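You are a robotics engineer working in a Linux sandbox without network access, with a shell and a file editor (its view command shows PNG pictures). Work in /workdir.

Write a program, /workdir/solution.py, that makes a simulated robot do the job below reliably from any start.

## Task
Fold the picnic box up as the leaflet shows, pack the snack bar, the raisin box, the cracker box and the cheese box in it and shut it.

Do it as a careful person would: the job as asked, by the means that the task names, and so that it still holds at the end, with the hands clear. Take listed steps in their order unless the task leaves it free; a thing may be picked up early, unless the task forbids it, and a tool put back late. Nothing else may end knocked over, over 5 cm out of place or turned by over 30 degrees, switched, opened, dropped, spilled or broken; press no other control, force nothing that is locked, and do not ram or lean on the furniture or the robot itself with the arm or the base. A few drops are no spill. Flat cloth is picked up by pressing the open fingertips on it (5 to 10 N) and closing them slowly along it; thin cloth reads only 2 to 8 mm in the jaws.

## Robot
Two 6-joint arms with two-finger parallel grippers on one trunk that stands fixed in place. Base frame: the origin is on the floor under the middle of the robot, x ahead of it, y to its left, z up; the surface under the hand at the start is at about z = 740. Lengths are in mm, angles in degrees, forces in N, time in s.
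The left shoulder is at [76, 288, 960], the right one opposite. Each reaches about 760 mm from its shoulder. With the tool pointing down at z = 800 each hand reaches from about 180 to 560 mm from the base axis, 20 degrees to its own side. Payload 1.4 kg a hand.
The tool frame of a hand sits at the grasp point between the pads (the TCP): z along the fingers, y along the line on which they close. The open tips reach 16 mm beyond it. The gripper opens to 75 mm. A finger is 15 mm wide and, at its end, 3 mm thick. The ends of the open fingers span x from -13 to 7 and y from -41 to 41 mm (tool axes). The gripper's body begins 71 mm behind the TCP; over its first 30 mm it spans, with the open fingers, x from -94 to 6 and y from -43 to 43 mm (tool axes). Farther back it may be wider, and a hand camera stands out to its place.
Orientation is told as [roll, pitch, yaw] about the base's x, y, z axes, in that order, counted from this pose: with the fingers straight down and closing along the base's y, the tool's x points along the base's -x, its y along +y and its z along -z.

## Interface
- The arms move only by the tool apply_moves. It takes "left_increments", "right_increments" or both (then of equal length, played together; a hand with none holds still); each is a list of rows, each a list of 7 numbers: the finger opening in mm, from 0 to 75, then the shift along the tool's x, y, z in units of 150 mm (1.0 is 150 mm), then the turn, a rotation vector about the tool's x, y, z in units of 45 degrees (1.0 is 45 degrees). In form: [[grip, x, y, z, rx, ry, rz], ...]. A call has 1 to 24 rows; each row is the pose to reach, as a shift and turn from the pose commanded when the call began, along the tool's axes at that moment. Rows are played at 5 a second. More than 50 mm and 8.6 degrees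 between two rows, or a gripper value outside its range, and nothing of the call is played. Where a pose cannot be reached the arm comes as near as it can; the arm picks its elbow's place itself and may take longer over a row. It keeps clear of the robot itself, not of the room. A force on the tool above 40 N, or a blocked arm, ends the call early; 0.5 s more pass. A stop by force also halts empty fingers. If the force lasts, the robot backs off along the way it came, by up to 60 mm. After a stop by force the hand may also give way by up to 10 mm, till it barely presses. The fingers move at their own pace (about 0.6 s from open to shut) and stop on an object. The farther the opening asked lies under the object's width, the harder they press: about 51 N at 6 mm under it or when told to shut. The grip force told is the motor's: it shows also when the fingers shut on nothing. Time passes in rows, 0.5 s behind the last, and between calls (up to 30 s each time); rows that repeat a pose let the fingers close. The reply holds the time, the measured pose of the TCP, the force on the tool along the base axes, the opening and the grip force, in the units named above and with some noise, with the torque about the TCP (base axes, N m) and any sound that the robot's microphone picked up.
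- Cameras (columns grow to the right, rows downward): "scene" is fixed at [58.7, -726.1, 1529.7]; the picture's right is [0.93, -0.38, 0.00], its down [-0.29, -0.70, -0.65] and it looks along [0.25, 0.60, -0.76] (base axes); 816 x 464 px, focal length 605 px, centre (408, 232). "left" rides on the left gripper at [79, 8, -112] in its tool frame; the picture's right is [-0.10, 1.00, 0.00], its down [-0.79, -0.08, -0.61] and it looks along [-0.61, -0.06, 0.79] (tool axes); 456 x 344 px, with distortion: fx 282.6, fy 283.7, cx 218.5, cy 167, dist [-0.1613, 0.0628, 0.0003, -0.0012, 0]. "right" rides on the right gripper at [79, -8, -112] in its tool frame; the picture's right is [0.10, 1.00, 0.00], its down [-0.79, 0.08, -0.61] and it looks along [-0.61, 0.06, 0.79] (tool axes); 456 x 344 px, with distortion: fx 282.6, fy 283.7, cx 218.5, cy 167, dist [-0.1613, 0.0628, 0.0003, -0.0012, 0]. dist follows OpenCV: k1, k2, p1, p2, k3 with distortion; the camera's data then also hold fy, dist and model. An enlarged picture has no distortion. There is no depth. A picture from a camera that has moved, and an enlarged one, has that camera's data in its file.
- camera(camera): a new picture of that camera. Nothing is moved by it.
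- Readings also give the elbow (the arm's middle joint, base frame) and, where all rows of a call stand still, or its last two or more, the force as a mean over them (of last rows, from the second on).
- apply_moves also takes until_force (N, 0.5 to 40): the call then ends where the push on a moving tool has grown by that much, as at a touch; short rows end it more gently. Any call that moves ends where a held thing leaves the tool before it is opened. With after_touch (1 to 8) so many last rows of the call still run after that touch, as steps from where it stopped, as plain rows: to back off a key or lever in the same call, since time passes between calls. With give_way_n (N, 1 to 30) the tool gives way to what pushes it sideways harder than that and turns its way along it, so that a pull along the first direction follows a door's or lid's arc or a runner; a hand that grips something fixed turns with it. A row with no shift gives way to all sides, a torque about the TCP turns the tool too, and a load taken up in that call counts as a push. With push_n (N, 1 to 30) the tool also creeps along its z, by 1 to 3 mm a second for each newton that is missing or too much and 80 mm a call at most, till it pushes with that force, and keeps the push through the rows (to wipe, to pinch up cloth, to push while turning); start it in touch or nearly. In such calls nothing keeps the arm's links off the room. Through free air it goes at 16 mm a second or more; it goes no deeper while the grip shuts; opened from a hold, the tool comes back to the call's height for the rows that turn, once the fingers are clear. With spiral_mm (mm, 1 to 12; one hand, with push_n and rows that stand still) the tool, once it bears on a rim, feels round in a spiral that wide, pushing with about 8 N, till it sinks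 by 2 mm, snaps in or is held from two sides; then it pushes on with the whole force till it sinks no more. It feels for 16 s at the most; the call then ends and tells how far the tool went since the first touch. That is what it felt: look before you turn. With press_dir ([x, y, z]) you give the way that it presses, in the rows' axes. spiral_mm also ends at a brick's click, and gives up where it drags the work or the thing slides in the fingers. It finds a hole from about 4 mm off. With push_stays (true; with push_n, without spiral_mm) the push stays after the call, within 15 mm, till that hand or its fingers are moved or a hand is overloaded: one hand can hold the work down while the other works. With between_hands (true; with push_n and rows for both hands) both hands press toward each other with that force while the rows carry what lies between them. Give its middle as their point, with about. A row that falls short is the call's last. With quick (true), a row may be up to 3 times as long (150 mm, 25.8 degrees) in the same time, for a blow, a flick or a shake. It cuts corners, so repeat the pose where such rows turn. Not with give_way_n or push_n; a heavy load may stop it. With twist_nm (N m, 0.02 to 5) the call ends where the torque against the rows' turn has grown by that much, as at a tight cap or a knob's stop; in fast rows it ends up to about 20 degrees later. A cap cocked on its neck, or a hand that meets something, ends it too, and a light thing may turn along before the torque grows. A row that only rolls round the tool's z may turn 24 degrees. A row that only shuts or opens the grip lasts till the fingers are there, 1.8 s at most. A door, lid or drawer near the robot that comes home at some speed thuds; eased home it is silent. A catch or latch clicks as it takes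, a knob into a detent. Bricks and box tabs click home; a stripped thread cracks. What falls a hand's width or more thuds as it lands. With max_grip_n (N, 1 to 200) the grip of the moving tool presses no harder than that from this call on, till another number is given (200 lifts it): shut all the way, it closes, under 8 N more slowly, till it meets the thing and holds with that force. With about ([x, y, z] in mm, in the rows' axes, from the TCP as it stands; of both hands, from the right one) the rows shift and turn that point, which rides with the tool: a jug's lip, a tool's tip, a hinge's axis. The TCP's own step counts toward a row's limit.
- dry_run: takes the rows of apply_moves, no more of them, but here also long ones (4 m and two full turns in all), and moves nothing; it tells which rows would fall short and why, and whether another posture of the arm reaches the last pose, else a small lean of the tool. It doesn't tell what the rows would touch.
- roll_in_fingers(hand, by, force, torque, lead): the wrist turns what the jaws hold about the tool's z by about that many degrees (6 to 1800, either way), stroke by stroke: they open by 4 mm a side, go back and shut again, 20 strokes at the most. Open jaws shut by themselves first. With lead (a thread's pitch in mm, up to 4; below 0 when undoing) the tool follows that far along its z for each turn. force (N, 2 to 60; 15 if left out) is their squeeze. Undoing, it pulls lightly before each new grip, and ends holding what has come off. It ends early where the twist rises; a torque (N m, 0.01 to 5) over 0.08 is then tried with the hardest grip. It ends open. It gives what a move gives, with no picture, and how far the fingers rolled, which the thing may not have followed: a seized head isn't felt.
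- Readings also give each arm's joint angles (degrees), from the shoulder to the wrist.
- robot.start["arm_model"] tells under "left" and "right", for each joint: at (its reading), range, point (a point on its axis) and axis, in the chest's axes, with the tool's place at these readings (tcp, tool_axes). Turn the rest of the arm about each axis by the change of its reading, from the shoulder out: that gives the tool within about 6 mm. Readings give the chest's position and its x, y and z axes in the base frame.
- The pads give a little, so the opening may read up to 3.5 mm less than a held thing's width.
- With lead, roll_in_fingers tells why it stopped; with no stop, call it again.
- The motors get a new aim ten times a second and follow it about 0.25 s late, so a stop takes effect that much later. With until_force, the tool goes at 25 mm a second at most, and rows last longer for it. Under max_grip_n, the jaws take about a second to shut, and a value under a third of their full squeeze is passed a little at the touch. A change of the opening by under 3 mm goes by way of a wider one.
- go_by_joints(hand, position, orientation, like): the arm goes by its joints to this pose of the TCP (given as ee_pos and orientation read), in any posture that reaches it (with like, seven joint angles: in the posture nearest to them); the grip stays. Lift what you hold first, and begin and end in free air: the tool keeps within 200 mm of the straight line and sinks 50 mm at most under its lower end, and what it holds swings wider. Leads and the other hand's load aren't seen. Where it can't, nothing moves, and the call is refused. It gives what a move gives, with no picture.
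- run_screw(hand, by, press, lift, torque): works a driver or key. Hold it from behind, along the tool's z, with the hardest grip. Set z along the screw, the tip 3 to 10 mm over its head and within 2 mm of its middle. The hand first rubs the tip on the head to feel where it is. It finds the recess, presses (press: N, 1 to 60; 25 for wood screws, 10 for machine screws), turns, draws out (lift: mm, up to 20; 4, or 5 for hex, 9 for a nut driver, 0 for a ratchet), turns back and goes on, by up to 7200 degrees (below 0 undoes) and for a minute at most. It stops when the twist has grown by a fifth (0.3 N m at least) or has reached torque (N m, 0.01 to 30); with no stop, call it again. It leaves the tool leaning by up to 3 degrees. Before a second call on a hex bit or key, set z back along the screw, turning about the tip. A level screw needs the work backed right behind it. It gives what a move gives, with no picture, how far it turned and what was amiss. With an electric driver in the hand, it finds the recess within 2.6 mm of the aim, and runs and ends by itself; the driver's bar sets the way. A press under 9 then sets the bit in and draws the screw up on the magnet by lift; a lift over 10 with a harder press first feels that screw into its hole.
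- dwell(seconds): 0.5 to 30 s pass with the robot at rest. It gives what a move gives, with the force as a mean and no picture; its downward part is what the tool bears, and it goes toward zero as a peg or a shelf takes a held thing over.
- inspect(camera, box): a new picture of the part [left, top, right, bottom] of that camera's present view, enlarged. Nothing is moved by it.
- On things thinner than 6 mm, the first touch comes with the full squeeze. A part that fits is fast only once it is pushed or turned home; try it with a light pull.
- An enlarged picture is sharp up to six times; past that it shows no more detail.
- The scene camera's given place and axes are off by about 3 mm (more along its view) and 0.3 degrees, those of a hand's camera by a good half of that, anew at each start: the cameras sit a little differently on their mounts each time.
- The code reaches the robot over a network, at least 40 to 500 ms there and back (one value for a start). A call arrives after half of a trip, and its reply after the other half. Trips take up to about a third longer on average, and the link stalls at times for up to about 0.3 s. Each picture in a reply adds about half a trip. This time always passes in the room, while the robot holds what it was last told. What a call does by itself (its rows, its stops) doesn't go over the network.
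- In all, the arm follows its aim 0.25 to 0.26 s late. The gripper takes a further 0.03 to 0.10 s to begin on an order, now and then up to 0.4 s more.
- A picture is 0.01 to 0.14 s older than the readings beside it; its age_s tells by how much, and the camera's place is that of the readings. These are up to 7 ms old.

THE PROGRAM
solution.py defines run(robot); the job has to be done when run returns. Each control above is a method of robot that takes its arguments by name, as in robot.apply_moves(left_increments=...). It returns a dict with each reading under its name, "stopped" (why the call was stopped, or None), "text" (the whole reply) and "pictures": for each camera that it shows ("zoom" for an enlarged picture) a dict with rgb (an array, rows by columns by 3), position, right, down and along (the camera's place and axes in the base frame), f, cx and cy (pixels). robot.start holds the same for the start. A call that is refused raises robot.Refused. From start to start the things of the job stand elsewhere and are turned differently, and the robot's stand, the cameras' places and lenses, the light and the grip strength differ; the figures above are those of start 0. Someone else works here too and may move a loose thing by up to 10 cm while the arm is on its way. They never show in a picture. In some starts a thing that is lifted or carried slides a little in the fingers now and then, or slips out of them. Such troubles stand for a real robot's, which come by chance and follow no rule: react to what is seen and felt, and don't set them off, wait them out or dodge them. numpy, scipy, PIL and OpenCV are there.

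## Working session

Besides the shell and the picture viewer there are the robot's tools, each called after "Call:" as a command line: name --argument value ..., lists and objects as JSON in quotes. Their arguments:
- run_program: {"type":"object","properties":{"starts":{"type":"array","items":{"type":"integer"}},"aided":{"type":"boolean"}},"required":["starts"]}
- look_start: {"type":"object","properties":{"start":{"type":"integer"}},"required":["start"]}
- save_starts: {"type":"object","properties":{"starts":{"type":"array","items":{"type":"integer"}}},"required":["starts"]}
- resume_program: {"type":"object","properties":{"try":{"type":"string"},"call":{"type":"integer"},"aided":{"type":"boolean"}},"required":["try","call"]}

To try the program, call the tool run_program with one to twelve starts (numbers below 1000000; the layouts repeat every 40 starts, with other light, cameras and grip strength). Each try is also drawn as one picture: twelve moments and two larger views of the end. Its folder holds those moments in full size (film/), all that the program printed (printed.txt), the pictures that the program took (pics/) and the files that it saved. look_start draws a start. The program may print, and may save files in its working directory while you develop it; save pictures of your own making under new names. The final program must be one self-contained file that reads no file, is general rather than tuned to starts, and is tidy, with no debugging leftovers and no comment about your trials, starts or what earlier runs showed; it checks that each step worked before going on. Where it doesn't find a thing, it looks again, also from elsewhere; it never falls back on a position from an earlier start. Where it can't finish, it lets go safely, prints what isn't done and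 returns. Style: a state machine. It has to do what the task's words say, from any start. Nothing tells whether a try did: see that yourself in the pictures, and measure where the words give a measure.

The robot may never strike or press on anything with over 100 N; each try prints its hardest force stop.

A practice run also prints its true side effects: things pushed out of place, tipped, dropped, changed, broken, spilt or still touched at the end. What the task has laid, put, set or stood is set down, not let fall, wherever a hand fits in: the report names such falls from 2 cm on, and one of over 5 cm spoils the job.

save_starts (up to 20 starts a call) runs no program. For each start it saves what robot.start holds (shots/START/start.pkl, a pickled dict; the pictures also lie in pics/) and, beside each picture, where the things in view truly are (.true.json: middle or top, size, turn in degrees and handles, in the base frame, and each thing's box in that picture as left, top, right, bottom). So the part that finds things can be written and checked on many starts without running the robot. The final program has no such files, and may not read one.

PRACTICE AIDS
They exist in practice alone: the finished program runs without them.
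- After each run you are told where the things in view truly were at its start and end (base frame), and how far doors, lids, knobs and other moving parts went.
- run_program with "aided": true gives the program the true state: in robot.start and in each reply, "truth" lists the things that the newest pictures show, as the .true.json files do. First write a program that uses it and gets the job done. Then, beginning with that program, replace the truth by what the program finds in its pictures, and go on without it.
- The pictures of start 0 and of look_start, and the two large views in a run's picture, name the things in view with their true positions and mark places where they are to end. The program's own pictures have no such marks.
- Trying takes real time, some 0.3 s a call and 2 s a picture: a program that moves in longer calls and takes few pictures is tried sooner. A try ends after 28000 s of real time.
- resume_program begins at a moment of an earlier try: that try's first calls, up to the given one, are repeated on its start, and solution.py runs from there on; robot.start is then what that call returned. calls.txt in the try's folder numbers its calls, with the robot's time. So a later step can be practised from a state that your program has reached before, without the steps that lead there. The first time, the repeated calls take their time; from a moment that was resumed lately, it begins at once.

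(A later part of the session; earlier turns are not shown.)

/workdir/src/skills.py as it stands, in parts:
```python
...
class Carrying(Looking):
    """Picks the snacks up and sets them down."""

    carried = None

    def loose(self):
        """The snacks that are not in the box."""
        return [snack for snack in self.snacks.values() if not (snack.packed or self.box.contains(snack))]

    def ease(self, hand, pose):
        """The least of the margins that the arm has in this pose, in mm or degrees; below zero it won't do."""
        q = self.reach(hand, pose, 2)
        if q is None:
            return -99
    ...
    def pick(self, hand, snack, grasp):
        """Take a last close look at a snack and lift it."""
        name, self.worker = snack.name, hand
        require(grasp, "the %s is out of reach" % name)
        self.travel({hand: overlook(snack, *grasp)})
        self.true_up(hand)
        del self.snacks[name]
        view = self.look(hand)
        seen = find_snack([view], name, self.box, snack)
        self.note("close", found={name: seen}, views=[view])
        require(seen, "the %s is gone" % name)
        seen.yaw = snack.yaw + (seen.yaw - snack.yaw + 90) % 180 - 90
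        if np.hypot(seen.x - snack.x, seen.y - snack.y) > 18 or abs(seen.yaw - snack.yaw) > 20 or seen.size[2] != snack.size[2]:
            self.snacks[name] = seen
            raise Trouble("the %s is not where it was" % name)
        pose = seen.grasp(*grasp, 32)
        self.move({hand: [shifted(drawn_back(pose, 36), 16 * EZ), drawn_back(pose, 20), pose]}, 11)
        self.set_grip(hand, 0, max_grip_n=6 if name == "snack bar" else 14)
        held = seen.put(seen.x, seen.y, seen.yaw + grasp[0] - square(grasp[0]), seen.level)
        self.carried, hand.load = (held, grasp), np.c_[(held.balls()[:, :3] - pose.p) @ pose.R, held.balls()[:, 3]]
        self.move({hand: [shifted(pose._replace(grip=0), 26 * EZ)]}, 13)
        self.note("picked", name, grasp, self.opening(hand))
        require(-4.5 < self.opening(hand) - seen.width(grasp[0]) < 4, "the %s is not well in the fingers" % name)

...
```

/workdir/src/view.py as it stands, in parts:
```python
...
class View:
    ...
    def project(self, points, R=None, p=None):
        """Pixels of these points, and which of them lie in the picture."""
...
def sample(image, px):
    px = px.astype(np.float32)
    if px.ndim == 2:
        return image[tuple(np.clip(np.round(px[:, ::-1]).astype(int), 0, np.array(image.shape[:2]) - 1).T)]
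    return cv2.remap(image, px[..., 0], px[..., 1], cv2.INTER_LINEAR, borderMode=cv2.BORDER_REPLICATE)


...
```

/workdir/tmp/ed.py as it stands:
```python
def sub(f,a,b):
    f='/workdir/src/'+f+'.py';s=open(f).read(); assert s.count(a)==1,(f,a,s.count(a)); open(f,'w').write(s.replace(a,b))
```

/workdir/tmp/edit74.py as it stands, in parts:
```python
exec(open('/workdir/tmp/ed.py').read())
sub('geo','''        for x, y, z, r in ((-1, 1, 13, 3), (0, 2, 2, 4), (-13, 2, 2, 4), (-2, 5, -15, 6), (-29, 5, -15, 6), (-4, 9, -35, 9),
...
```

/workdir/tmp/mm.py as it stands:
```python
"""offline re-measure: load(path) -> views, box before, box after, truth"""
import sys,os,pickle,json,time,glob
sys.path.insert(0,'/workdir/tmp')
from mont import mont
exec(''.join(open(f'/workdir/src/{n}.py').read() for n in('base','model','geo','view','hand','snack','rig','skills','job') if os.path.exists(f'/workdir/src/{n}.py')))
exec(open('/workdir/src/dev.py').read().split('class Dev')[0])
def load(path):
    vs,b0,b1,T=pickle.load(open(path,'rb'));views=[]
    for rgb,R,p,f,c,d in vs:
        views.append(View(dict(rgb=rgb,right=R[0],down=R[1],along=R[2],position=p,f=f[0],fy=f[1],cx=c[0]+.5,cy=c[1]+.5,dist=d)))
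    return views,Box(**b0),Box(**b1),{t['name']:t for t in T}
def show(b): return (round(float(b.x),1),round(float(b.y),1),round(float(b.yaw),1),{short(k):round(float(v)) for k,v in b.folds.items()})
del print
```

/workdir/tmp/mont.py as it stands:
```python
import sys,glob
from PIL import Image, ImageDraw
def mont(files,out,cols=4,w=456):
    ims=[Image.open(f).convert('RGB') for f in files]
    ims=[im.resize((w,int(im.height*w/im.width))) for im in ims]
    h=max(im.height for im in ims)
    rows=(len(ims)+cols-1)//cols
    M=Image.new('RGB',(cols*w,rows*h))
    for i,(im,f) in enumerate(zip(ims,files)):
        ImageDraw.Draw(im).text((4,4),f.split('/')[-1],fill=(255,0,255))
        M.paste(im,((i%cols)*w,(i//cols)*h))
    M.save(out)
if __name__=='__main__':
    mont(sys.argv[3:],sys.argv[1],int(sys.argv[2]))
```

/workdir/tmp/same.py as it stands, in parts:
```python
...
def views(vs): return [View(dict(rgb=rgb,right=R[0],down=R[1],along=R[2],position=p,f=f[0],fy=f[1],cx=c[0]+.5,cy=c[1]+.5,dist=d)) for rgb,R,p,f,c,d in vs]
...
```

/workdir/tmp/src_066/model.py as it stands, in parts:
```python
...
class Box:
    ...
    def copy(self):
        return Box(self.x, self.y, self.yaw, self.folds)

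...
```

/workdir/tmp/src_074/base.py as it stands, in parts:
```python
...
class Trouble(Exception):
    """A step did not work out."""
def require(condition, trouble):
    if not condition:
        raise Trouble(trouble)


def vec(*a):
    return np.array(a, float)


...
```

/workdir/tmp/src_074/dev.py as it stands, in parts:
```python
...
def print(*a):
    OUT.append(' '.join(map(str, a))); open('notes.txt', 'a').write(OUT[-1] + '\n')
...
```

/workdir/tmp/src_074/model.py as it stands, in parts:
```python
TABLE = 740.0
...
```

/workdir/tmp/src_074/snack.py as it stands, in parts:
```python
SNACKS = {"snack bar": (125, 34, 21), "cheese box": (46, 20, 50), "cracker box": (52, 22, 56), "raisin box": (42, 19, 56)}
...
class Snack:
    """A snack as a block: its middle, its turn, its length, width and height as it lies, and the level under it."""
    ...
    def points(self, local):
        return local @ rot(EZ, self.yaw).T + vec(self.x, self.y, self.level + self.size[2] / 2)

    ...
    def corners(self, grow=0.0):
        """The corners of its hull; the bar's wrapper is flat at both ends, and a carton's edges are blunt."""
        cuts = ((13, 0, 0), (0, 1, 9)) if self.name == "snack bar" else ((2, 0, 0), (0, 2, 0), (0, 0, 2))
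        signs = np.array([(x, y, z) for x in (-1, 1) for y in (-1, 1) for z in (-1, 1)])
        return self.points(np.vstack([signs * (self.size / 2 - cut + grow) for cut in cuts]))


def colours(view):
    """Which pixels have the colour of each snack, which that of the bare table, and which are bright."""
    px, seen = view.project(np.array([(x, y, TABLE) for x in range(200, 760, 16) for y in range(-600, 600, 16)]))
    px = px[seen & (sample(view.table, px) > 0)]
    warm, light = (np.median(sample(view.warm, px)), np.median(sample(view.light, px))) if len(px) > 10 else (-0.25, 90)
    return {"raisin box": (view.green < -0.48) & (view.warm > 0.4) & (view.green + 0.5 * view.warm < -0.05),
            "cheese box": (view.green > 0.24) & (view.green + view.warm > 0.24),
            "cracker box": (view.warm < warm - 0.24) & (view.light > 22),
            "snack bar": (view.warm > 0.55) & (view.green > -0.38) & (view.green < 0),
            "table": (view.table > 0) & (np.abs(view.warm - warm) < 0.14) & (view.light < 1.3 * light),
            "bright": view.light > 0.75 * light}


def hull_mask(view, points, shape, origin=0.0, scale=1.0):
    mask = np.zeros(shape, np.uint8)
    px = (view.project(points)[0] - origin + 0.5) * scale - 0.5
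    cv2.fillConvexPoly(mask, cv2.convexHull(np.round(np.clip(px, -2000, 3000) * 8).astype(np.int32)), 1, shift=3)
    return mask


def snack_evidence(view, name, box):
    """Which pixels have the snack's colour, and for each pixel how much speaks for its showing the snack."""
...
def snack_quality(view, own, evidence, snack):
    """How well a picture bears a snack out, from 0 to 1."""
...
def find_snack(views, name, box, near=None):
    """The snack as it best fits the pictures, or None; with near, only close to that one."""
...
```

View /workdir/tmp/m.png

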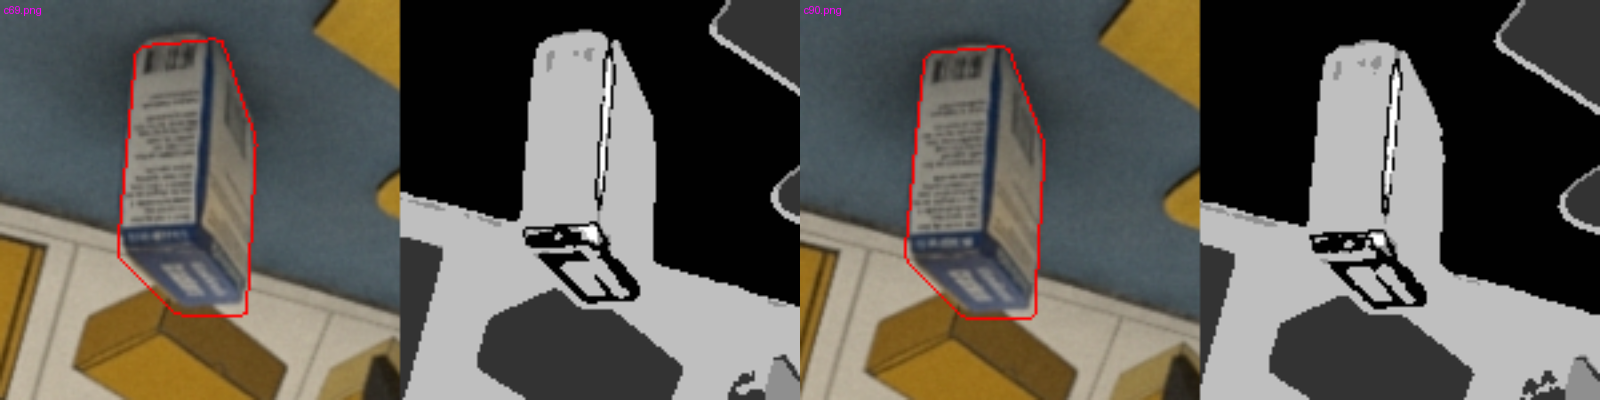

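```bash
cd /workdir && ls runs/0{66,69,70,71}_start*/s[0-9]*.pkl | wc -l && cat > tmp/col.py <<'E'
exec(open('/workdir/tmp/mm.py').read())
import random
fs=sorted(glob.glob('/workdir/runs/0[67]*_start*/s[0-9]*.pkl'))+['/workdir/tmp/s5003.pkl']
rows=[]
for f in fs:
    vs,b0,b1,T=pickle.load(open(f,'rb'))
    if len(vs)!=1: continue
    T={t['name']:t for t in T}
    if 'cracker box' not in T: continue
    t=T['cracker box']; views,box,_,_=load(f); v=views[0]
    s=Snack('cracker box',t['centre'][0],t['centre'][1],t['yaw'])
    if not v.project(s.corners())[1].all() or np.linalg.norm(v.p-np.array(t['centre']))>260: continue
    px, seen = v.project(np.array([(x, y, TABLE) for x in range(200, 760, 16) for y in range(-600, 600, 16)]))
    px = px[seen & (sample(v.table, px) > 0)]
    vio=-v.warm-v.green; w=np.median(sample(v.warm,px)); m=np.median(sample(vio,px)); L=np.median(sample(v.light,px))
    ins=hull_mask(v,s.corners(-3),vio.shape)>0; out=(hull_mask(v,s.corners(8),vio.shape)==0)
    old=(v.warm<w-.24)&(v.light>22)
    r=[f[14:-4],round(m,2),round(float(np.percentile(sample(vio,px),97)-m),2),'old',old[ins].mean().round(2),old[out].sum()]
    for th in (.10,.14,.18):
        new=((vio>m+th)&(v.warm<w-.02)&(v.light>22))|old
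        r+=['|',new[ins].mean().round(2),new[out].sum()]
    print(*r)
E
python3 tmp/col.py | awk 'NR%2==0' | tail -36
```

```text
368
066_start2/s044 0.1 0.02 old 0.33 0 | 0.39 0 | 0.35 0 | 0.33 0
066_start24/s035 0.1 0.01 old 0.26 0 | 0.5 0 | 0.41 0 | 0.3 0
066_start3/s053 0.1 0.02 old 0.03 0 | 0.12 0 | 0.08 0 | 0.05 0
066_start5/s245 0.1 0.05 old 0.1 0 | 0.2 0 | 0.17 0 | 0.12 0
068_start17/s245 0.1 0.02 old 0.17 0 | 0.27 0 | 0.23 0 | 0.19 0
069_start44/s327 0.1 0.02 old 0.09 0 | 0.26 0 | 0.2 0 | 0.13 0
069_start46/s267 0.1 0.03 old 0.12 0 | 0.26 0 | 0.21 0 | 0.15 0
069_start48/s048 0.1 0.02 old 0.33 0 | 0.39 0 | 0.37 0 | 0.33 0
069_start50/s062 0.1 0.01 old 0.21 0 | 0.25 0 | 0.23 0 | 0.21 0
069_start51/s253 0.1 0.03 old 0.13 0 | 0.28 0 | 0.23 0 | 0.17 0
069_start52/s276 0.1 0.02 old 0.2 0 | 0.31 0 | 0.27 0 | 0.23 0
069_start55/s053 0.09 0.02 old 0.29 0 | 0.39 0 | 0.35 0 | 0.31 0
069_start56/s323 0.1 0.02 old 0.17 0 | 0.25 0 | 0.22 0 | 0.19 0
070_start60/s062 0.1 0.01 old 0.06 0 | 0.09 0 | 0.08 0 | 0.07 0
070_start62/s039 0.09 0.02 old 0.35 0 | 0.44 0 | 0.4 0 | 0.36 0
070_start63/s044 0.1 0.01 old 0.64 0 | 0.69 0 | 0.66 0 | 0.64 0
070_start65/s258 0.09 0.03 old 0.18 0 | 0.3 0 | 0.25 0 | 0.2 0
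070_start67/s063 0.1 0.01 old 0.32 0 | 0.42 0 | 0.37 0 | 0.33 0
070_start69/s053 0.1 0.02 old 0.31 2 | 0.37 18 | 0.34 9 | 0.32 4
070_start70/s035 0.1 0.02 old 0.58 0 | 0.64 0 | 0.61 0 | 0.59 0
070_start71/s035 0.09 0.03 old 0.36 0 | 0.44 0 | 0.4 0 | 0.37 0
070_start72/s062 0.1 0.02 old 0.36 0 | 0.43 0 | 0.4 0 | 0.36 0
070_start73/s042 0.1 0.02 old 0.41 0 | 0.51 0 | 0.47 0 | 0.42 0
071_start62/s039 0.09 0.02 old 0.33 0 | 0.42 0 | 0.38 0 | 0.35 0
071_start62/s280 0.1 0.02 old 0.12 0 | 0.25 0 | 0.21 0 | 0.15 0
071_start63/s266 0.1 0.06 old 0.13 0 | 0.28 0 | 0.22 0 | 0.17 0
071_start66/s278 0.1 0.02 old 0.2 42 | 0.28 48 | 0.24 45 | 0.22 43
071_start67/s281 0.1 0.02 old 0.11 0 | 0.23 0 | 0.18 0 | 0.14 0
071_start72/s276 0.1 0.04 old 0.11 0 | 0.26 0 | 0.22 0 | 0.16 0
071_start73/s279 0.1 0.01 old 0.15 0 | 0.28 0 | 0.23 0 | 0.18 0
071_start74/s272 0.1 0.04 old 0.1 0 | 0.24 0 | 0.19 0 | 0.13 0
071_start76/s053 0.1 0.02 old 0.38 0 | 0.46 0 | 0.41 0 | 0.39 0
071_start77/s057 0.09 0.16 old 0.1 0 | 0.19 0 | 0.16 0 | 0.12 0
071_start78/s044 0.1 0.05 old 0.25 0 | 0.36 0 | 0.3 0 | 0.26 0
071_start78/s262 0.1 0.02 old 0.13 0 | 0.26 0 | 0.22 0 | 0.16 0
071_start79/s263 0.09 0.02 old 0.1 0 | 0.21 0 | 0.16 0 | 0.13 0
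```

```bash
cd /workdir && cat > tmp/reg.py <<'E'
exec(open('/workdir/tmp/mm.py').read())
fs=sorted(glob.glob('/workdir/runs/0[67]*_start*/s[0-9]*.pkl'))+['/workdir/tmp/s5003.pkl']
rng=np.random.default_rng(0); res={}
for f in fs:
    vs,b0,b1,T=pickle.load(open(f,'rb'))
    T={t['name']:t for t in T}
    if 'cracker box' not in T: continue
    t=T['cracker box']; views,box,_,_=load(f); v=views[0]
    s=Snack('cracker box',t['centre'][0],t['centre'][1],t['yaw'])
    if len(vs)==1:
        if not v.project(s.corners())[1].all() or np.linalg.norm(v.p-np.array(t['centre']))>260: continue
        near=Snack('cracker box',s.x+3,s.y-2,s.yaw+3); g=find_snack(views,'cracker box',box,near)
    elif sys.argv[2]=='scan': g=find_snack(views,'cracker box',box)
    else: continue
    res[f]=(len(vs),None if g is None else vec(g.x-s.x,g.y-s.y,(g.yaw-s.yaw+90)%180-90,g.size[2]))
pickle.dump(res,open(sys.argv[1],'wb'))
for one in (True,False):
    E=np.array([r[1] for r in res.values() if (r[0]==1)==one and r[1] is not None])
    if len(E): print('close' if one else 'scan',len(E),'none',[f[14:] for f,r in res.items() if (r[0]==1)==one and r[1] is None],'d50/90/max',np.percentile(np.hypot(E[:,0],E[:,1]),[50,90,100]).round(1),'yaw',np.percentile(np.abs(E[:,2]),[50,90,100]).round(1),'lying',(E[:,3]!=56).sum())
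print('5003',res[fs[-1]])
E
time python3 tmp/reg.py tmp/r_old.pkl scan
python3 - <<'E'
exec(open('tmp/ed.py').read())
sub('snack','''    warm, light = (np.median(sample(view.warm, px)), np.median(sample(view.light, px))) if len(px) > 10 else (-0.25, 90)
''','''    violet = -view.warm - view.green
    plain = [np.median(sample(image, px)) for image in (view.warm, violet, view.light)] if len(px) > 10 else (-0.25, 0.1, 90)
    warmer, bluer, light = view.warm - plain[0], violet - plain[1], plain[2]
''')
sub('snack','''(view.warm < warm - 0.24) & (view.light > 22),''','''((warmer < -0.24) | ((bluer > 0.09) & (warmer < -0.02))) & (view.light > 22),''')
sub('snack','''(np.abs(view.warm - warm) < 0.14)''','''(np.abs(warmer) < 0.14)''')
E
time python3 tmp/reg.py tmp/r_new.pkl scan
```

```text
close 80 none ['5003.pkl'] d50/90/max [ 4.1  7.1 15. ] yaw [ 1.8  6.8 15. ] lying 0
scan 57 none ['065_start19/s033.pkl', '065_start5/s033.pkl', '066_start19/s033.pkl', '066_start5/s033.pkl', '069_start44/s313.pkl', '069_start47/s033.pkl', '069_start48/s033.pkl', '069_start51/s033.pkl', '070_start60/s292.pkl', '070_start62/s033.pkl', '070_start65/s033.pkl', '070_start73/s033.pkl', '070_start73/s037.pkl', '071_start62/s033.pkl', '071_start73/s033.pkl', '071_start73/s037.pkl', '071_start76/s328.pkl', '071_start76/s332.pkl', '071_start77/s033.pkl'] d50/90/max [ 4.4  6.7 11.1] yaw [ 5.  10.7 12.5] lying 0
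5003 (1, None)
close 81 none [] d50/90/max [ 4.1  7.2 13.2] yaw [ 1.2  6.  15. ] lying 0
scan 74 none ['070_start60/s292.pkl', '071_start76/s328.pkl'] d50/90/max [ 4.6  7.2 29.8] yaw [ 5.2 11.7 24.5] lying 1
5003 (1, array([10.,  6., -3., 56.]))
real	0m39.600s
user	0m38.646s
sys	0m0.781s

real	0m38.830s
user	0m38.308s
sys	0m0.300s
```

```bash
cd /workdir && python3 - <<'E'
import pickle,numpy as np
a=pickle.load(open('tmp/r_old.pkl','rb'));b=pickle.load(open('tmp/r_new.pkl','rb'))
for f in b:
    n,e=b[f]
    if e is not None and (np.hypot(*e[:2])>9 or abs(e[2])>12 or e[3]!=56): print(f[14:],n,e.round(),None if a[f][1] is None else a[f][1].round())
E
```

```text
066_start1/s054.pkl 1 [-1. -2. 15. 56.] [-1. -2. 15. 56.]
069_start44/s313.pkl 4 [-10.  -2.   4.  56.] None
070_start62/s033.pkl 4 [-2. -1. 12. 56.] None
070_start65/s033.pkl 4 [-29.   8.  -1.  56.] None
070_start73/s033.pkl 4 [-3. -3. 14. 56.] None
070_start73/s037.pkl 7 [-2. -2. 15. 56.] None
070_start73/s337.pkl 1 [-10.  -1.  -1.  56.] [-9. -1. -1. 56.]
071_start62/s037.pkl 7 [-3. -1. 13. 56.] [-2. -2. 10. 56.]
071_start63/s266.pkl 1 [-9. -2.  4. 56.] [-9. -3.  5. 56.]
071_start66/s278.pkl 1 [-13.   0. -12.  56.] [-15.   1. -12.  56.]
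071_start73/s033.pkl 4 [-4. -3. 21. 56.] None
071_start73/s037.pkl 7 [-3. -3. 15. 56.] None
071_start76/s332.pkl 7 [-3. 18.  3. 56.] None
071_start77/s033.pkl 4 [ 1.  9. 24. 22.] None
071_start77/s275.pkl 1 [-13.   2.   0.  56.] [-13.   3.   0.  56.]
071_start78/s033.pkl 4 [ -3. -11.   7.  56.] [ -3. -11.   9.  56.]
5003.pkl 1 [10.  6. -3. 56.] None
```

```bash
cd /workdir && cat > tmp/reg2.py <<'E'
exec(open('/workdir/tmp/mm.py').read())
fs=sorted(glob.glob('/workdir/runs/0[67]*_start*/s[0-9]*.pkl'))
rows=[]
for f in fs:
    vs,b0,b1,T=pickle.load(open(f,'rb'))
    if len(vs)==1: continue
    T={t['name']:t for t in T}
    views,box,_,_=load(f)
    for name in SNACKS:
        if name not in T or (len(vs)>4 and name!='cracker box'): continue
        t=T[name]
        g=find_snack(views,name,box)
        if g is None: rows.append((name,f[14:],len(vs),None)); continue
        q=sorted([snack_quality(v,*snack_evidence(v,name,box),g) for v in views if v.project(g.points(np.zeros((1,3))))[1][0]])[::-1]
        rows.append((name,f[14:],len(vs),np.round(q,2).tolist(),round(float(np.hypot(g.x-t['centre'][0],g.y-t['centre'][1]))),round(float((g.yaw-t['yaw']+90)%180-90)),g.size[2]!=SNACKS[name][2]))
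pickle.dump(rows,open('tmp/reg2.pkl','wb'))
for name in SNACKS:
    R=[r for r in rows if r[0]==name]; G=sorted([r for r in R if r[3]],key=lambda r:r[3][0])
    print(name,len(R),'none',len(R)-len(G),'q pct',np.percentile([r[3][0] for r in G],[0,10,25,50]).round(2))
    for i,r in enumerate(G):
        if r[4]>11 or abs(r[5])>15 or r[6]: print('   ',i,*r[1:])
E
python3 tmp/reg2.py
```

```text
snack bar 57 none 2 q pct [0.75 0.92 0.94 0.98]
cheese box 57 none 2 q pct [0.56 0.73 0.75 0.83]
    0 071_start76/s328.pkl 4 [0.56, 0.55, 0.0, 0.0] 31 4 False
    1 070_start60/s292.pkl 4 [0.62, 0.5, 0.0, 0.0] 30 2 False
    5 065_start19/s033.pkl 4 [0.73, 0.72, 0.61, 0.0] 3 -27 False
    8 066_start19/s033.pkl 4 [0.74, 0.7, 0.69, 0.0] 3 -24 False
    13 070_start66/s033.pkl 4 [0.75, 0.66, 0.48, 0.0] 5 -19 False
    16 071_start66/s033.pkl 4 [0.76, 0.67, 0.48, 0.0] 5 -18 False
    17 069_start48/s033.pkl 4 [0.78, 0.72, 0.59, 0.0] 4 17 False
    21 070_start69/s033.pkl 4 [0.79, 0.62, 0.0] 4 18 False
    40 065_start1/s033.pkl 4 [0.87, 0.43, 0.0, 0.0] 1 18 False
    45 066_start1/s033.pkl 4 [0.89, 0.48, 0.43, 0.0] 1 16 False
cracker box 76 none 2 q pct [0.56 0.72 0.74 0.79]
    2 071_start77/s033.pkl 4 [0.58, 0.0, 0.0, 0.0] 9 24 True
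    3 071_start76/s332.pkl 7 [0.6, 0.54, 0.0, 0.0, 0.0] 19 3 False
    7 071_start73/s033.pkl 4 [0.72, 0.57, 0.29] 5 21 False
    57 070_start65/s033.pkl 4 [0.82, 0.57, 0.0] 30 -1 False
raisin box 57 none 3 q pct [0.81 0.87 0.91 0.94]
```

```bash
cd /workdir && cat > tmp/reg3.py <<'E'
exec(open('/workdir/tmp/mm.py').read())
out=[]
for f,name in (('070_start65/s033','cracker box'),('071_start77/s033','cracker box'),('071_start76/s328','cheese box')):
    views,box,_,T=load(f'/workdir/runs/{f}.pkl'); g=find_snack(views,name,box); t=T[name]; s=Snack(name,*t['centre'][:2],t['yaw']); print(f,t['centre'],t['yaw'],t['tilt'],g.x,g.y,g.yaw,show(box)[:3])
    for i,v in enumerate(views):
        px,ok=v.project(s.points(np.zeros((1,3))))
        if not ok[0]: continue
        im=v.rgb[:,:,::-1].copy(); ev=snack_evidence(v,name,box)[1]; e=np.dstack([np.clip(ev*127+128,0,255).astype(np.uint8)]*3)
        for o,c in ((g,(0,0,255)),(s,(0,255,0))): cv2.drawContours(e,cv2.findContours(hull_mask(v,o.corners(),ev.shape),0,2)[0],-1,c,1)
        x,y=np.clip(px[0].astype(int),45,[411,299])
        p=f'/workdir/tmp/c{f[4:11]}{f[9:11]}_{i}.png'; cv2.imwrite(p,cv2.resize(np.hstack([im[y-45:y+45,x-45:x+45],e[y-45:y+45,x-45:x+45]]),None,fx=2,fy=2)); out.append(p)
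mont(out,'/workdir/tmp/m.png',4,360)
E
python3 tmp/reg3.py
```

```text
070_start65/s033 [243.0, -382.0, 768.0] 159.0 0 214.4019983286371 -373.6735078649442 -22.25 (365.3, 29.4, -8.6)
071_start77/s033 [650.0, -132.0, 768.0] 114.0 0 651.1872223878058 -122.97523371614227 -41.5 (342.5, 101.6, -32.8)
071_start76/s328 [422.0, -60.0, 768.0] 177.0 0 421.2338824270187 -29.496831530458394 1.25 (402.8, -7.8, -1.4)
```

View /workdir/tmp/m.png

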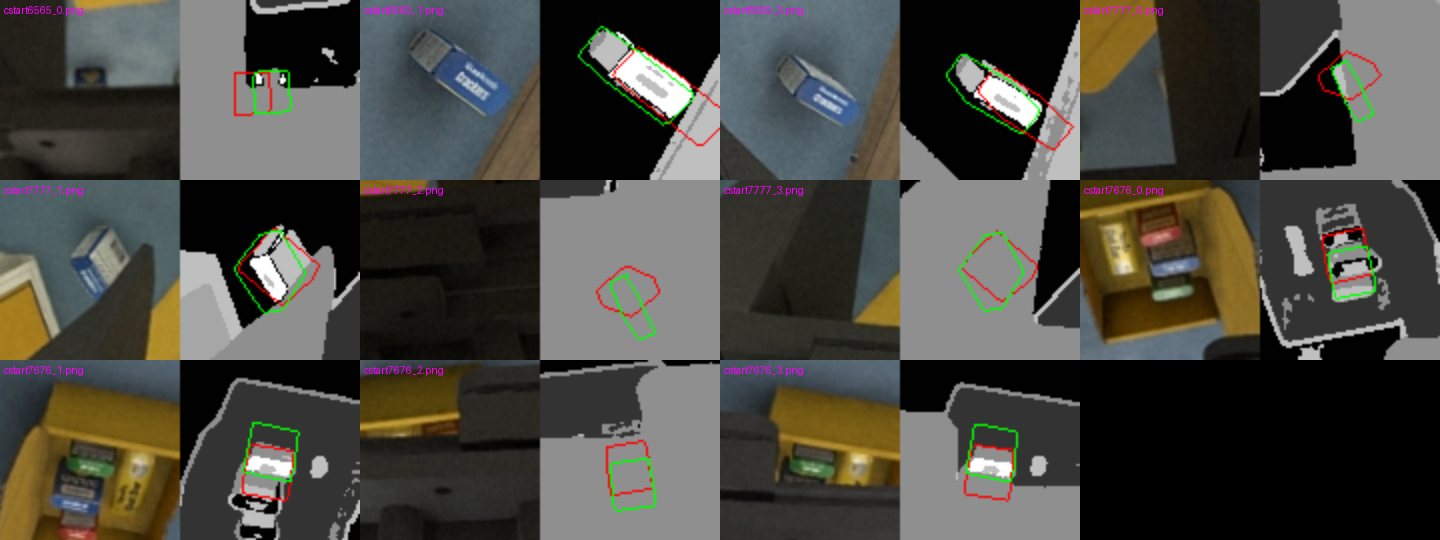

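```bash
cd /workdir && python3 - <<'E'
exec(open('tmp/ed.py').read())
sub('skills','''        require(seen, "the %s is gone" % name)
        seen.yaw''','''        if not seen and name not in self.missed:
            self.missed += (name,)
            raise Trouble("the %s is gone" % name)
        seen = seen or snack
        seen.yaw''')
sub('skills','''    carried = None

''','''    carried, missed = None, ()

''')
sub('skills','''        """Take a last close look at a snack and lift it."""''','''        """Take a last close look at a snack and lift it. One that was missed from close by, and found anew, is taken as found."""''')
E
cat runs/074_start5000/printed.txt; ls runs/074_start5000/film; python3 -c "
from PIL import Image; print(Image.open('runs/074_start5000/film.png').size)"
```

```text
Trying to pack the snacks: a move was cut short, stopped in row 1 (left hand): the held thing left the tool; the commanded pose is now the measured one.
Trying to pack the snacks: a move was cut short, out of reach.
The box is folded, packed and shut.
00_0s.png
01_26s.png
02_68s.png
03_104s.png
04_147s.png
05_210s.png
06_324s.png
07_455s.png
08_575s.png
09_645s.png
10_738s.png
11_853s.png
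(1280, 1000)
```

View /workdir/runs/074_start5000/film.png

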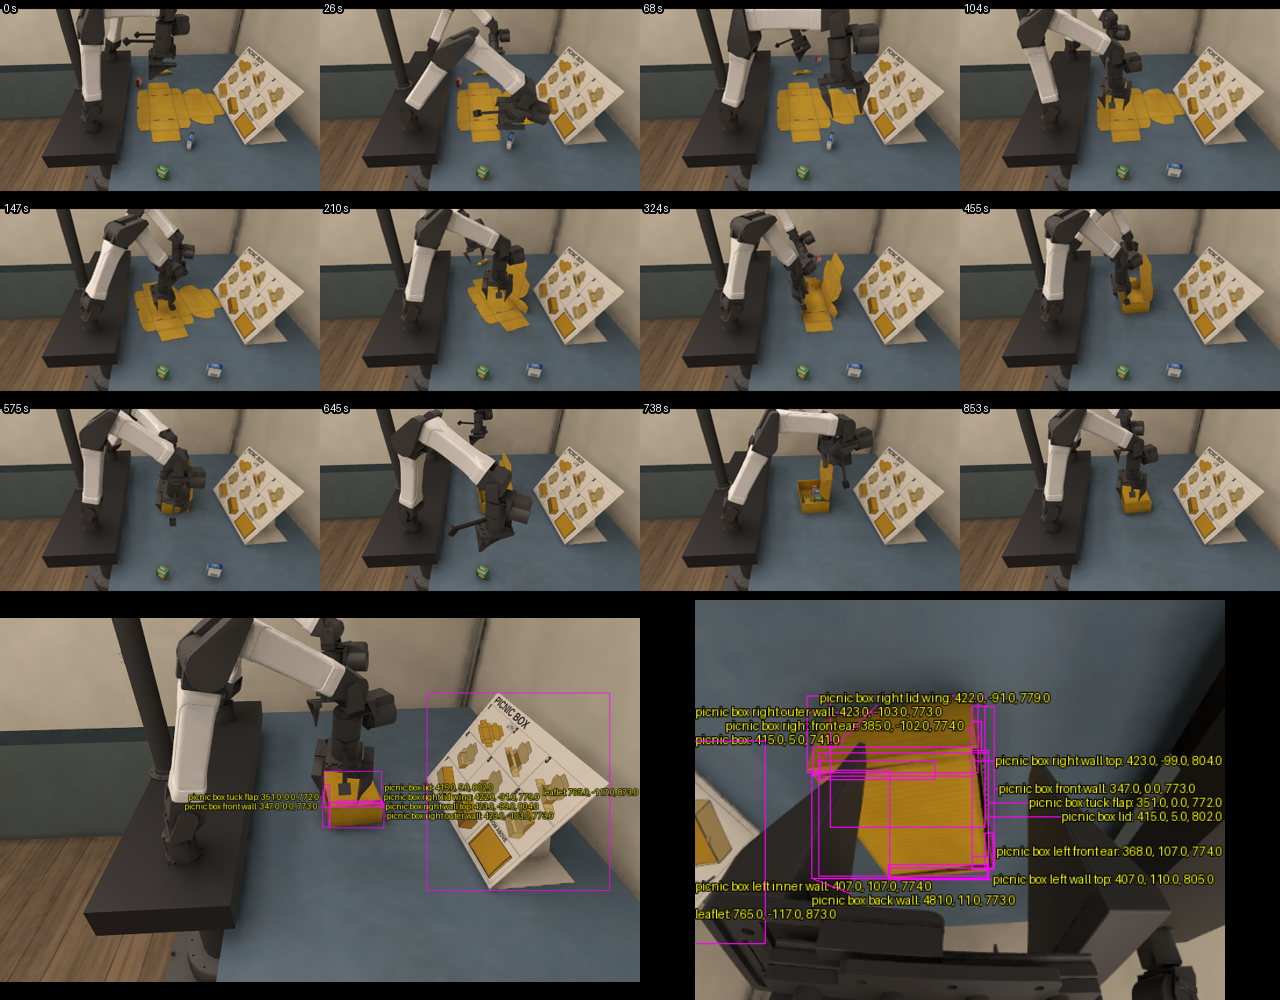

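```bash
cd /workdir && sed -n '/def scoop_side/,/def fold_wing/p' src/skills.py; grep -n "tab \|click\|== " runs/071_start77/notes.txt | sed -n '/left_side/,/pack/p' | cut -c1-170
```

```text
    def scoop_side(self, hand):
        """Lift the box by its front wall, get the fingers under the flat side wall, and crease that wall upward."""
        holder = self.other(hand)
        angle, lift = (84, 30) if hand.side < 0 else (88, 24)
        self.take_rim(holder, shifted(self.rise_pose(hand, 4, 155), 25 * EZ))
        self.measure([self.look(hand)])
        self.move({hand: [self.rise_pose(hand, 4, 150)], holder: [self.rim_pose(holder, angle, lift=lift)]}, 8)
        self.move({hand: [self.rise_pose(hand, 4.5, 120), self.rise_pose(hand, 12, 120)]}, 10)
        self.move({hand: [self.rise_pose(hand, a, 120) for a in (13, 14, 15)],
                   holder: [self.rim_pose(holder, angle, lift=z, down=down) for z, down in ((6, 0), (0, 0), (0, 10))]}, 6)
        self.note("under")
        self.follow_rim()
        self.move({hand: [self.rise_pose(hand, 16)], holder: [self.rim_pose(holder, angle, down=10)]})
        self.move({hand: [self.rise_pose(hand, a) for a in range(18, 91, 6)]})
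        self.note("upright")
        self.move({hand: [self.rise_pose(hand, a) for a in (75, 60, 45)] + [self.rise_pose(hand, 42, 145, 15)]})
        self.box.folds[hand.name + " outer"] = 43
        self.follow_rim()

    def nudge_back_wall(self, hand):
        """Tip the back wall forward by the lid's wing: while it leans back, its ear is too high for a side wall to roll over."""
        path = []
        for angle in (70, 80, 90, 100, 85, 74):
            point, face = self.box.folded({"back": angle}).on("lid", 205, hand.side * 125, -8)
            up, outward, inside = face[:, 0], hand.side * face[:, 1], face[:, 2]
            path.append(tip_at(point, axes(-cos(25) * outward - sin(25) * up - 0.15 * inside, -up)))
        self.take_rim(self.other(hand), drawn_back(path[0], 55))
        self.move({hand: path[:4]}, 14)
        self.note("nudged")
        self.move({hand: path[4:] + [drawn_back(path[-1], 55)]}, 14)
        self.box.folds["back"] = 89

    def roll_pose(self, hand, angle):
        """One finger on the inner wall, which is rolled over by this angle, the other outside the outer wall.

        It first presses close to the wall's top, so that the outer crease takes most of the fold and later drives the tabs in."""
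        radius, top, lean, force = blend(angle, ROLL)
        way, normal = vec(-sin(angle), cos(angle)), vec(-cos(angle), -sin(angle))
        inner = vec(108.2 - 6.9 * sin(top), 64.6 + 6.9 * cos(top)) + radius * way - np.interp(angle, (0, 90), (4.5, 1.5)) * normal
        grip = (110.5 - inner[0]) / cos(lean) if angle >= 105 else np.interp(angle, (5, 40, 105), (0, 55, 33))
        R = tool_axes(self.box, hand.side, lean, 17)
        pose = tip_at(self.box.at(-28, hand.side * inner[0], inner[1]), R, grip, self.box.way(0, -hand.side, 0))
        return pushing(pose, force * self.box.way(0, hand.side * normal[0], normal[1]))

    def cradle_pose(self, hand, angle, clear=0.0):
        """One finger under the outer wall, which stands at this angle, the other over an inner wall that is bent over."""
        normal = self.box.way(0, -hand.side * sin(angle), cos(angle))
        point = self.box.at(-28, hand.side * (108.2 + 45 * cos(angle)), BOARD / 2 + 45 * sin(angle)) - (3 + clear) * normal
        return tip_at(point, tool_axes(self.box, hand.side, np.interp(angle, (50, 90), (60, 45)), 17), 75, -normal)

    def roll_wall(self, hand):
        """Push a creased side wall upright, and roll its inner part over the ears."""
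        holder, (outer, top, inner) = self.other(hand), (self.box.folds[hand.name + name] for name in (" outer", " top", " inner"))
        bent = top + inner > 50
        behind = self.cradle_pose if bent else self.rise_pose
        self.take_rim(holder, drawn_back(behind(hand, outer, clear=14), 40))
        self.move({hand: [behind(hand, outer, clear=14)] + [behind(hand, a) for a in np.linspace(outer, 90, 9)]})
        self.follow_rim()
        self.box.folds["front"] = 88
        self.move({hand: [behind(hand, 90)], holder: [self.rim_pose(holder, 88, down=12)]})
        self.note("upright")
        self.move({hand: [self.roll_pose(hand, a) for a in range(102 if bent else 6, 115, 6)]})
        self.wait(2)
        self.note("held")
        self.move({hand: [self.roll_pose(hand, a) for a in range(120, 157, 6)]})
        self.tab(hand)

    def seat_tabs(self, hand):
        """Squeeze the rolled wall shut, and ease the grip so that its tabs sink into their slots; gives the wall's v."""
        home, self.clicks = self.roll_pose(hand, 180)._replace(grip=0), 0
        squeeze = [pushing(self.roll_pose(hand, a), 3 * EZ)._replace(grip=0) for a in (162, 171, 180)]
        self.move({hand: squeeze + [shifted(home, 3 * EZ)] * 4})
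        middle = self.box.local(self.felt_tip(hand))[1]
        home = tip_at(self.box.at(-28, middle, 15), rot(self.box.way(hand.side, 0, 0), 1.5) @ self.felt_pose(hand).R)
        self.note("squeezed", middle)
        for opening in (8.5, 7.3, 9.2):
            self.tab(hand)
            ajar, force = home._replace(grip=opening), 78 - 8 * opening
            eased = [pushing(shifted(ajar, (3 - 8 * share) * EZ), self.box.way(0, 1.5 * hand.side, -share * force))
                     for share in np.linspace(0, 1, 10)]
            self.move({hand: eased + [eased[-1]] * 3 + [eased[4], eased[1]]})
            self.tab(hand)
            if not self.clicks:
                self.move({hand: [home._replace(grip=13), shifted(home, 4 * EZ)._replace(grip=13)] + [shifted(home, 3 * EZ)] * 4})
            if self.clicks:
                break
        self.move({hand: [home._replace(grip=18), shifted(home, 66 * EZ)._replace(grip=18)]}, 16, 8)
        require(self.clicks, "the tabs do not click")
        return middle

    def press_top(self, hand, middle):
        """Press on the top of a rolled wall, so that its tabs go all the way home."""
        top = tip_at(self.box.at(-17, middle - 3 * hand.side, 67), tool_axes(self.box, hand.side, 0, 17), 4)
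        self.take_rim(self.other(hand), shifted(top, 12 * EZ))
        self.true_up(hand)
        self.move({hand: [top, pushing(top, self.box.way(0, -hand.side, -24))]}, 5)
        self.tab(hand)
        self.move({hand: [top, shifted(top, 30 * EZ)]}, 14)

    # ---- the lid

    def tuck_pose(self, hand, lid, tuck, grip=0.0, down=0.0):
        """The fingers astride the end of the tuck flap, with the lid and the flap at these angles."""
        point, R = self.box.folded({"lid": lid, "tuck": tuck}).on("tuck", 293, hand.side * 62)
        radial, outward = R[:, 0], hand.side * R[:, 1]
        return pushing(tip_at(point, axes(-cos(55) * radial - sin(55) * outward, outward), grip), -down * EZ)

    def take_tuck(self, hand, other):
        """Hold the open lid by its tuck flap, while the other hand goes to its goal, if it has one."""
        astride = self.tuck_pose(hand, self.box.folds["lid"], self.box.folds["tuck"], 64)
        self.travel({hand: drawn_back(astride, 50), **other})
        self.move({hand: [astride]}, 14)
        self.set_grip(hand, 0)
        self.note("tuck held", self.opening(hand))
        require(self.holds(hand), "the tuck flap is not in the fingers")
        self.box.folds.update(lid=0, tuck=0)
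        self.move({hand: [self.tuck_pose(hand, 0, 0, down=6)]})

    def leave_tuck(self, hand, tuck):
        self.box.folds["tuck"] = tuck
        self.move({hand: [self.tuck_pose(hand, 0, tuck)]})
        self.set_grip(hand, 40)
        self.move({hand: [drawn_back(self.tuck_pose(hand, 0, tuck, 40), 55)]})

    def wing_pose(self, hand, angle, clear=0.0):
        """One finger on the outside of a wing that is folded by this angle, the other behind the lid."""
        hinge, R = self.box.on("lid", 211, hand.side * 96.5)
        up, outward, inside = R[:, 0], hand.side * R[:, 1], R[:, 2]
        normal = cos(angle) * inside - sin(angle) * outward
        behind = 1.5 + 3 * max(cos(angle), 0) + 2 * sin(angle) + clear
        point = hinge + 42 * (cos(angle) * outward + sin(angle) * inside) - behind * normal
        grip = (point - hinge) @ inside + np.interp(angle, (90, 125), (6, 1.5)) if angle > 90 else 48
        pose = tip_at(point, axes(-cos(25) * outward - sin(25) * up, -up), grip, inside)
        return pushing(pose, np.interp(angle, (0, 20, 100, 140), (0, 3, 3, 0)) * normal)

    def fold_wing(self, hand):
91:== left_side 221 t 470.9
106:248 tab 89.0 98.1 61.2 [78.9  4.5] open 31.4 0.8 [-1, 1, 3]
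108:249 tab 90.1 68.5 111.6 [101.9   3.3] open 8.4 56.1 [2, -2, 0]
109:   ! 250 click, click
110:250 tab 90.3 79.7 100.7 [101.9   2. ] open 9.5 9.0 [1, -1, -2]
111:253 tab 90.4 86.1 93.2 [100.5   1.2] open 4.9 0.1 [-1, 0, 30]
114:== pack 260 t 547.0
```

```bash
cd /workdir && ls runs/074_start5000/pics/*.png | sed 's/.*\///' | tail -52 | tr '\n' ' '; awk '$2>520 && $2<660' runs/074_start5000/calls.txt | awk '{printf "%s:%s:%s ",$1,$2,substr($4,1,3)}'
```

```text
174_left.png 175_right.png 202_left.png 231_right.png 233_right.png 245_right.png 263_left.png 264_right.png 270_left.png 278_left.png 299_left.png 300_right.png 303_left.png 307_right.png 315_scene.png 317_left.png 318_right.png 320_left.png 321_right.png 323_left.png 324_right.png 327_left.png 331_right.png 339_left.png 343_right.png 351_right.png 355_left.png 369_scene.png 371_left.png 372_right.png 374_left.png 375_right.png 377_left.png 378_right.png 380_left.png 381_right.png 382_scene.png 384_right.png 394_right.png 398_left.png 405_left.png 406_right.png 419_left.png 420_right.png 434_left.png 435_right.png 448_left.png 449_right.png 457_left.png 458_right.png 478_left.png 479_right.png 258:522.3:app 259:522.4:cam 260:525.3:app 261:528.5:app 262:529.4:app 263:529.5:cam 264:531.4:app 265:532.3:app 266:534.4:app 267:535.3:app 268:537.3:app 269:540.5:app 270:540.6:cam 271:544.0:app 272:544.1:cam 273:544.1:cam 274:550.9:app 275:551.0:cam 276:551.1:cam 277:552.9:app 278:553.0:cam 279:553.1:cam 280:556.9:app 281:561.4:app 282:561.5:cam 283:564.4:app 284:567.6:app 285:568.5:app 286:568.6:cam 287:575.1:app 288:577.1:app 289:578.3:app 290:580.3:app 291:581.5:app 292:586.5:app 293:586.6:cam 294:588.7:app 295:591.8:app 296:592.8:app 297:592.9:cam 298:597.4:app 299:599.4:app 300:601.4:app 301:603.4:app 302:607.5:app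 303:611.2:app 304:611.3:cam 305:613.6:app 306:616.8:app 307:617.8:app 308:617.8:cam 309:623.4:app 310:625.4:app 311:626.8:app 312:627.8:app 313:633.3:app 314:634.1:app 315:635.5:app 316:636.4:app 317:638.4:app 318:639.4:app 319:641.4:app 320:644.6:app 321:644.7:cam 322:648.0:app 323:648.0:cam 324:648.1:cam 325:654.9:app 326:654.9:cam 327:655.0:cam 328:657.0:app 329:657.1:cam 330:657.2:cam 
```

```bash
cd /workdir && P=runs/074_start5000/pics && python3 tmp/mont.py tmp/m.png 4 $P/303_left.png $P/307_right.png $P/315_scene.png $P/320_left.png $P/327_left.png $P/351_right.png $P/355_left.png $P/369_scene.png $P/372_right.png $P/384_right.png $P/394_right.png $P/406_right.png; awk '$2>655 && $2<720' runs/074_start5000/calls.txt | awk '{printf "%s:%s:%s ",$1,$2,substr($4,1,3)}'
```

```text
328:657.0:app 329:657.1:cam 330:657.2:cam 331:661.0:app 332:661.1:cam 333:661.2:cam 334:661.3:cam 335:664.9:app 336:664.9:cam 337:667.0:app 338:670.2:app 339:671.2:app 340:673.4:app 341:674.8:app 342:676.0:app 343:677.4:app 344:680.6:app 345:682.7:app 346:682.8:cam 347:684.8:app 348:688.0:app 349:689.0:app 350:689.0:cam 351:693.0:app 352:695.0:app 353:696.0:app 354:698.0:app 355:702.3:app 356:702.4:cam 357:702.5:cam 358:708.7:app 359:710.1:app 360:711.6:app 361:712.8:app 362:714.3:app 363:719.4:app 
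```

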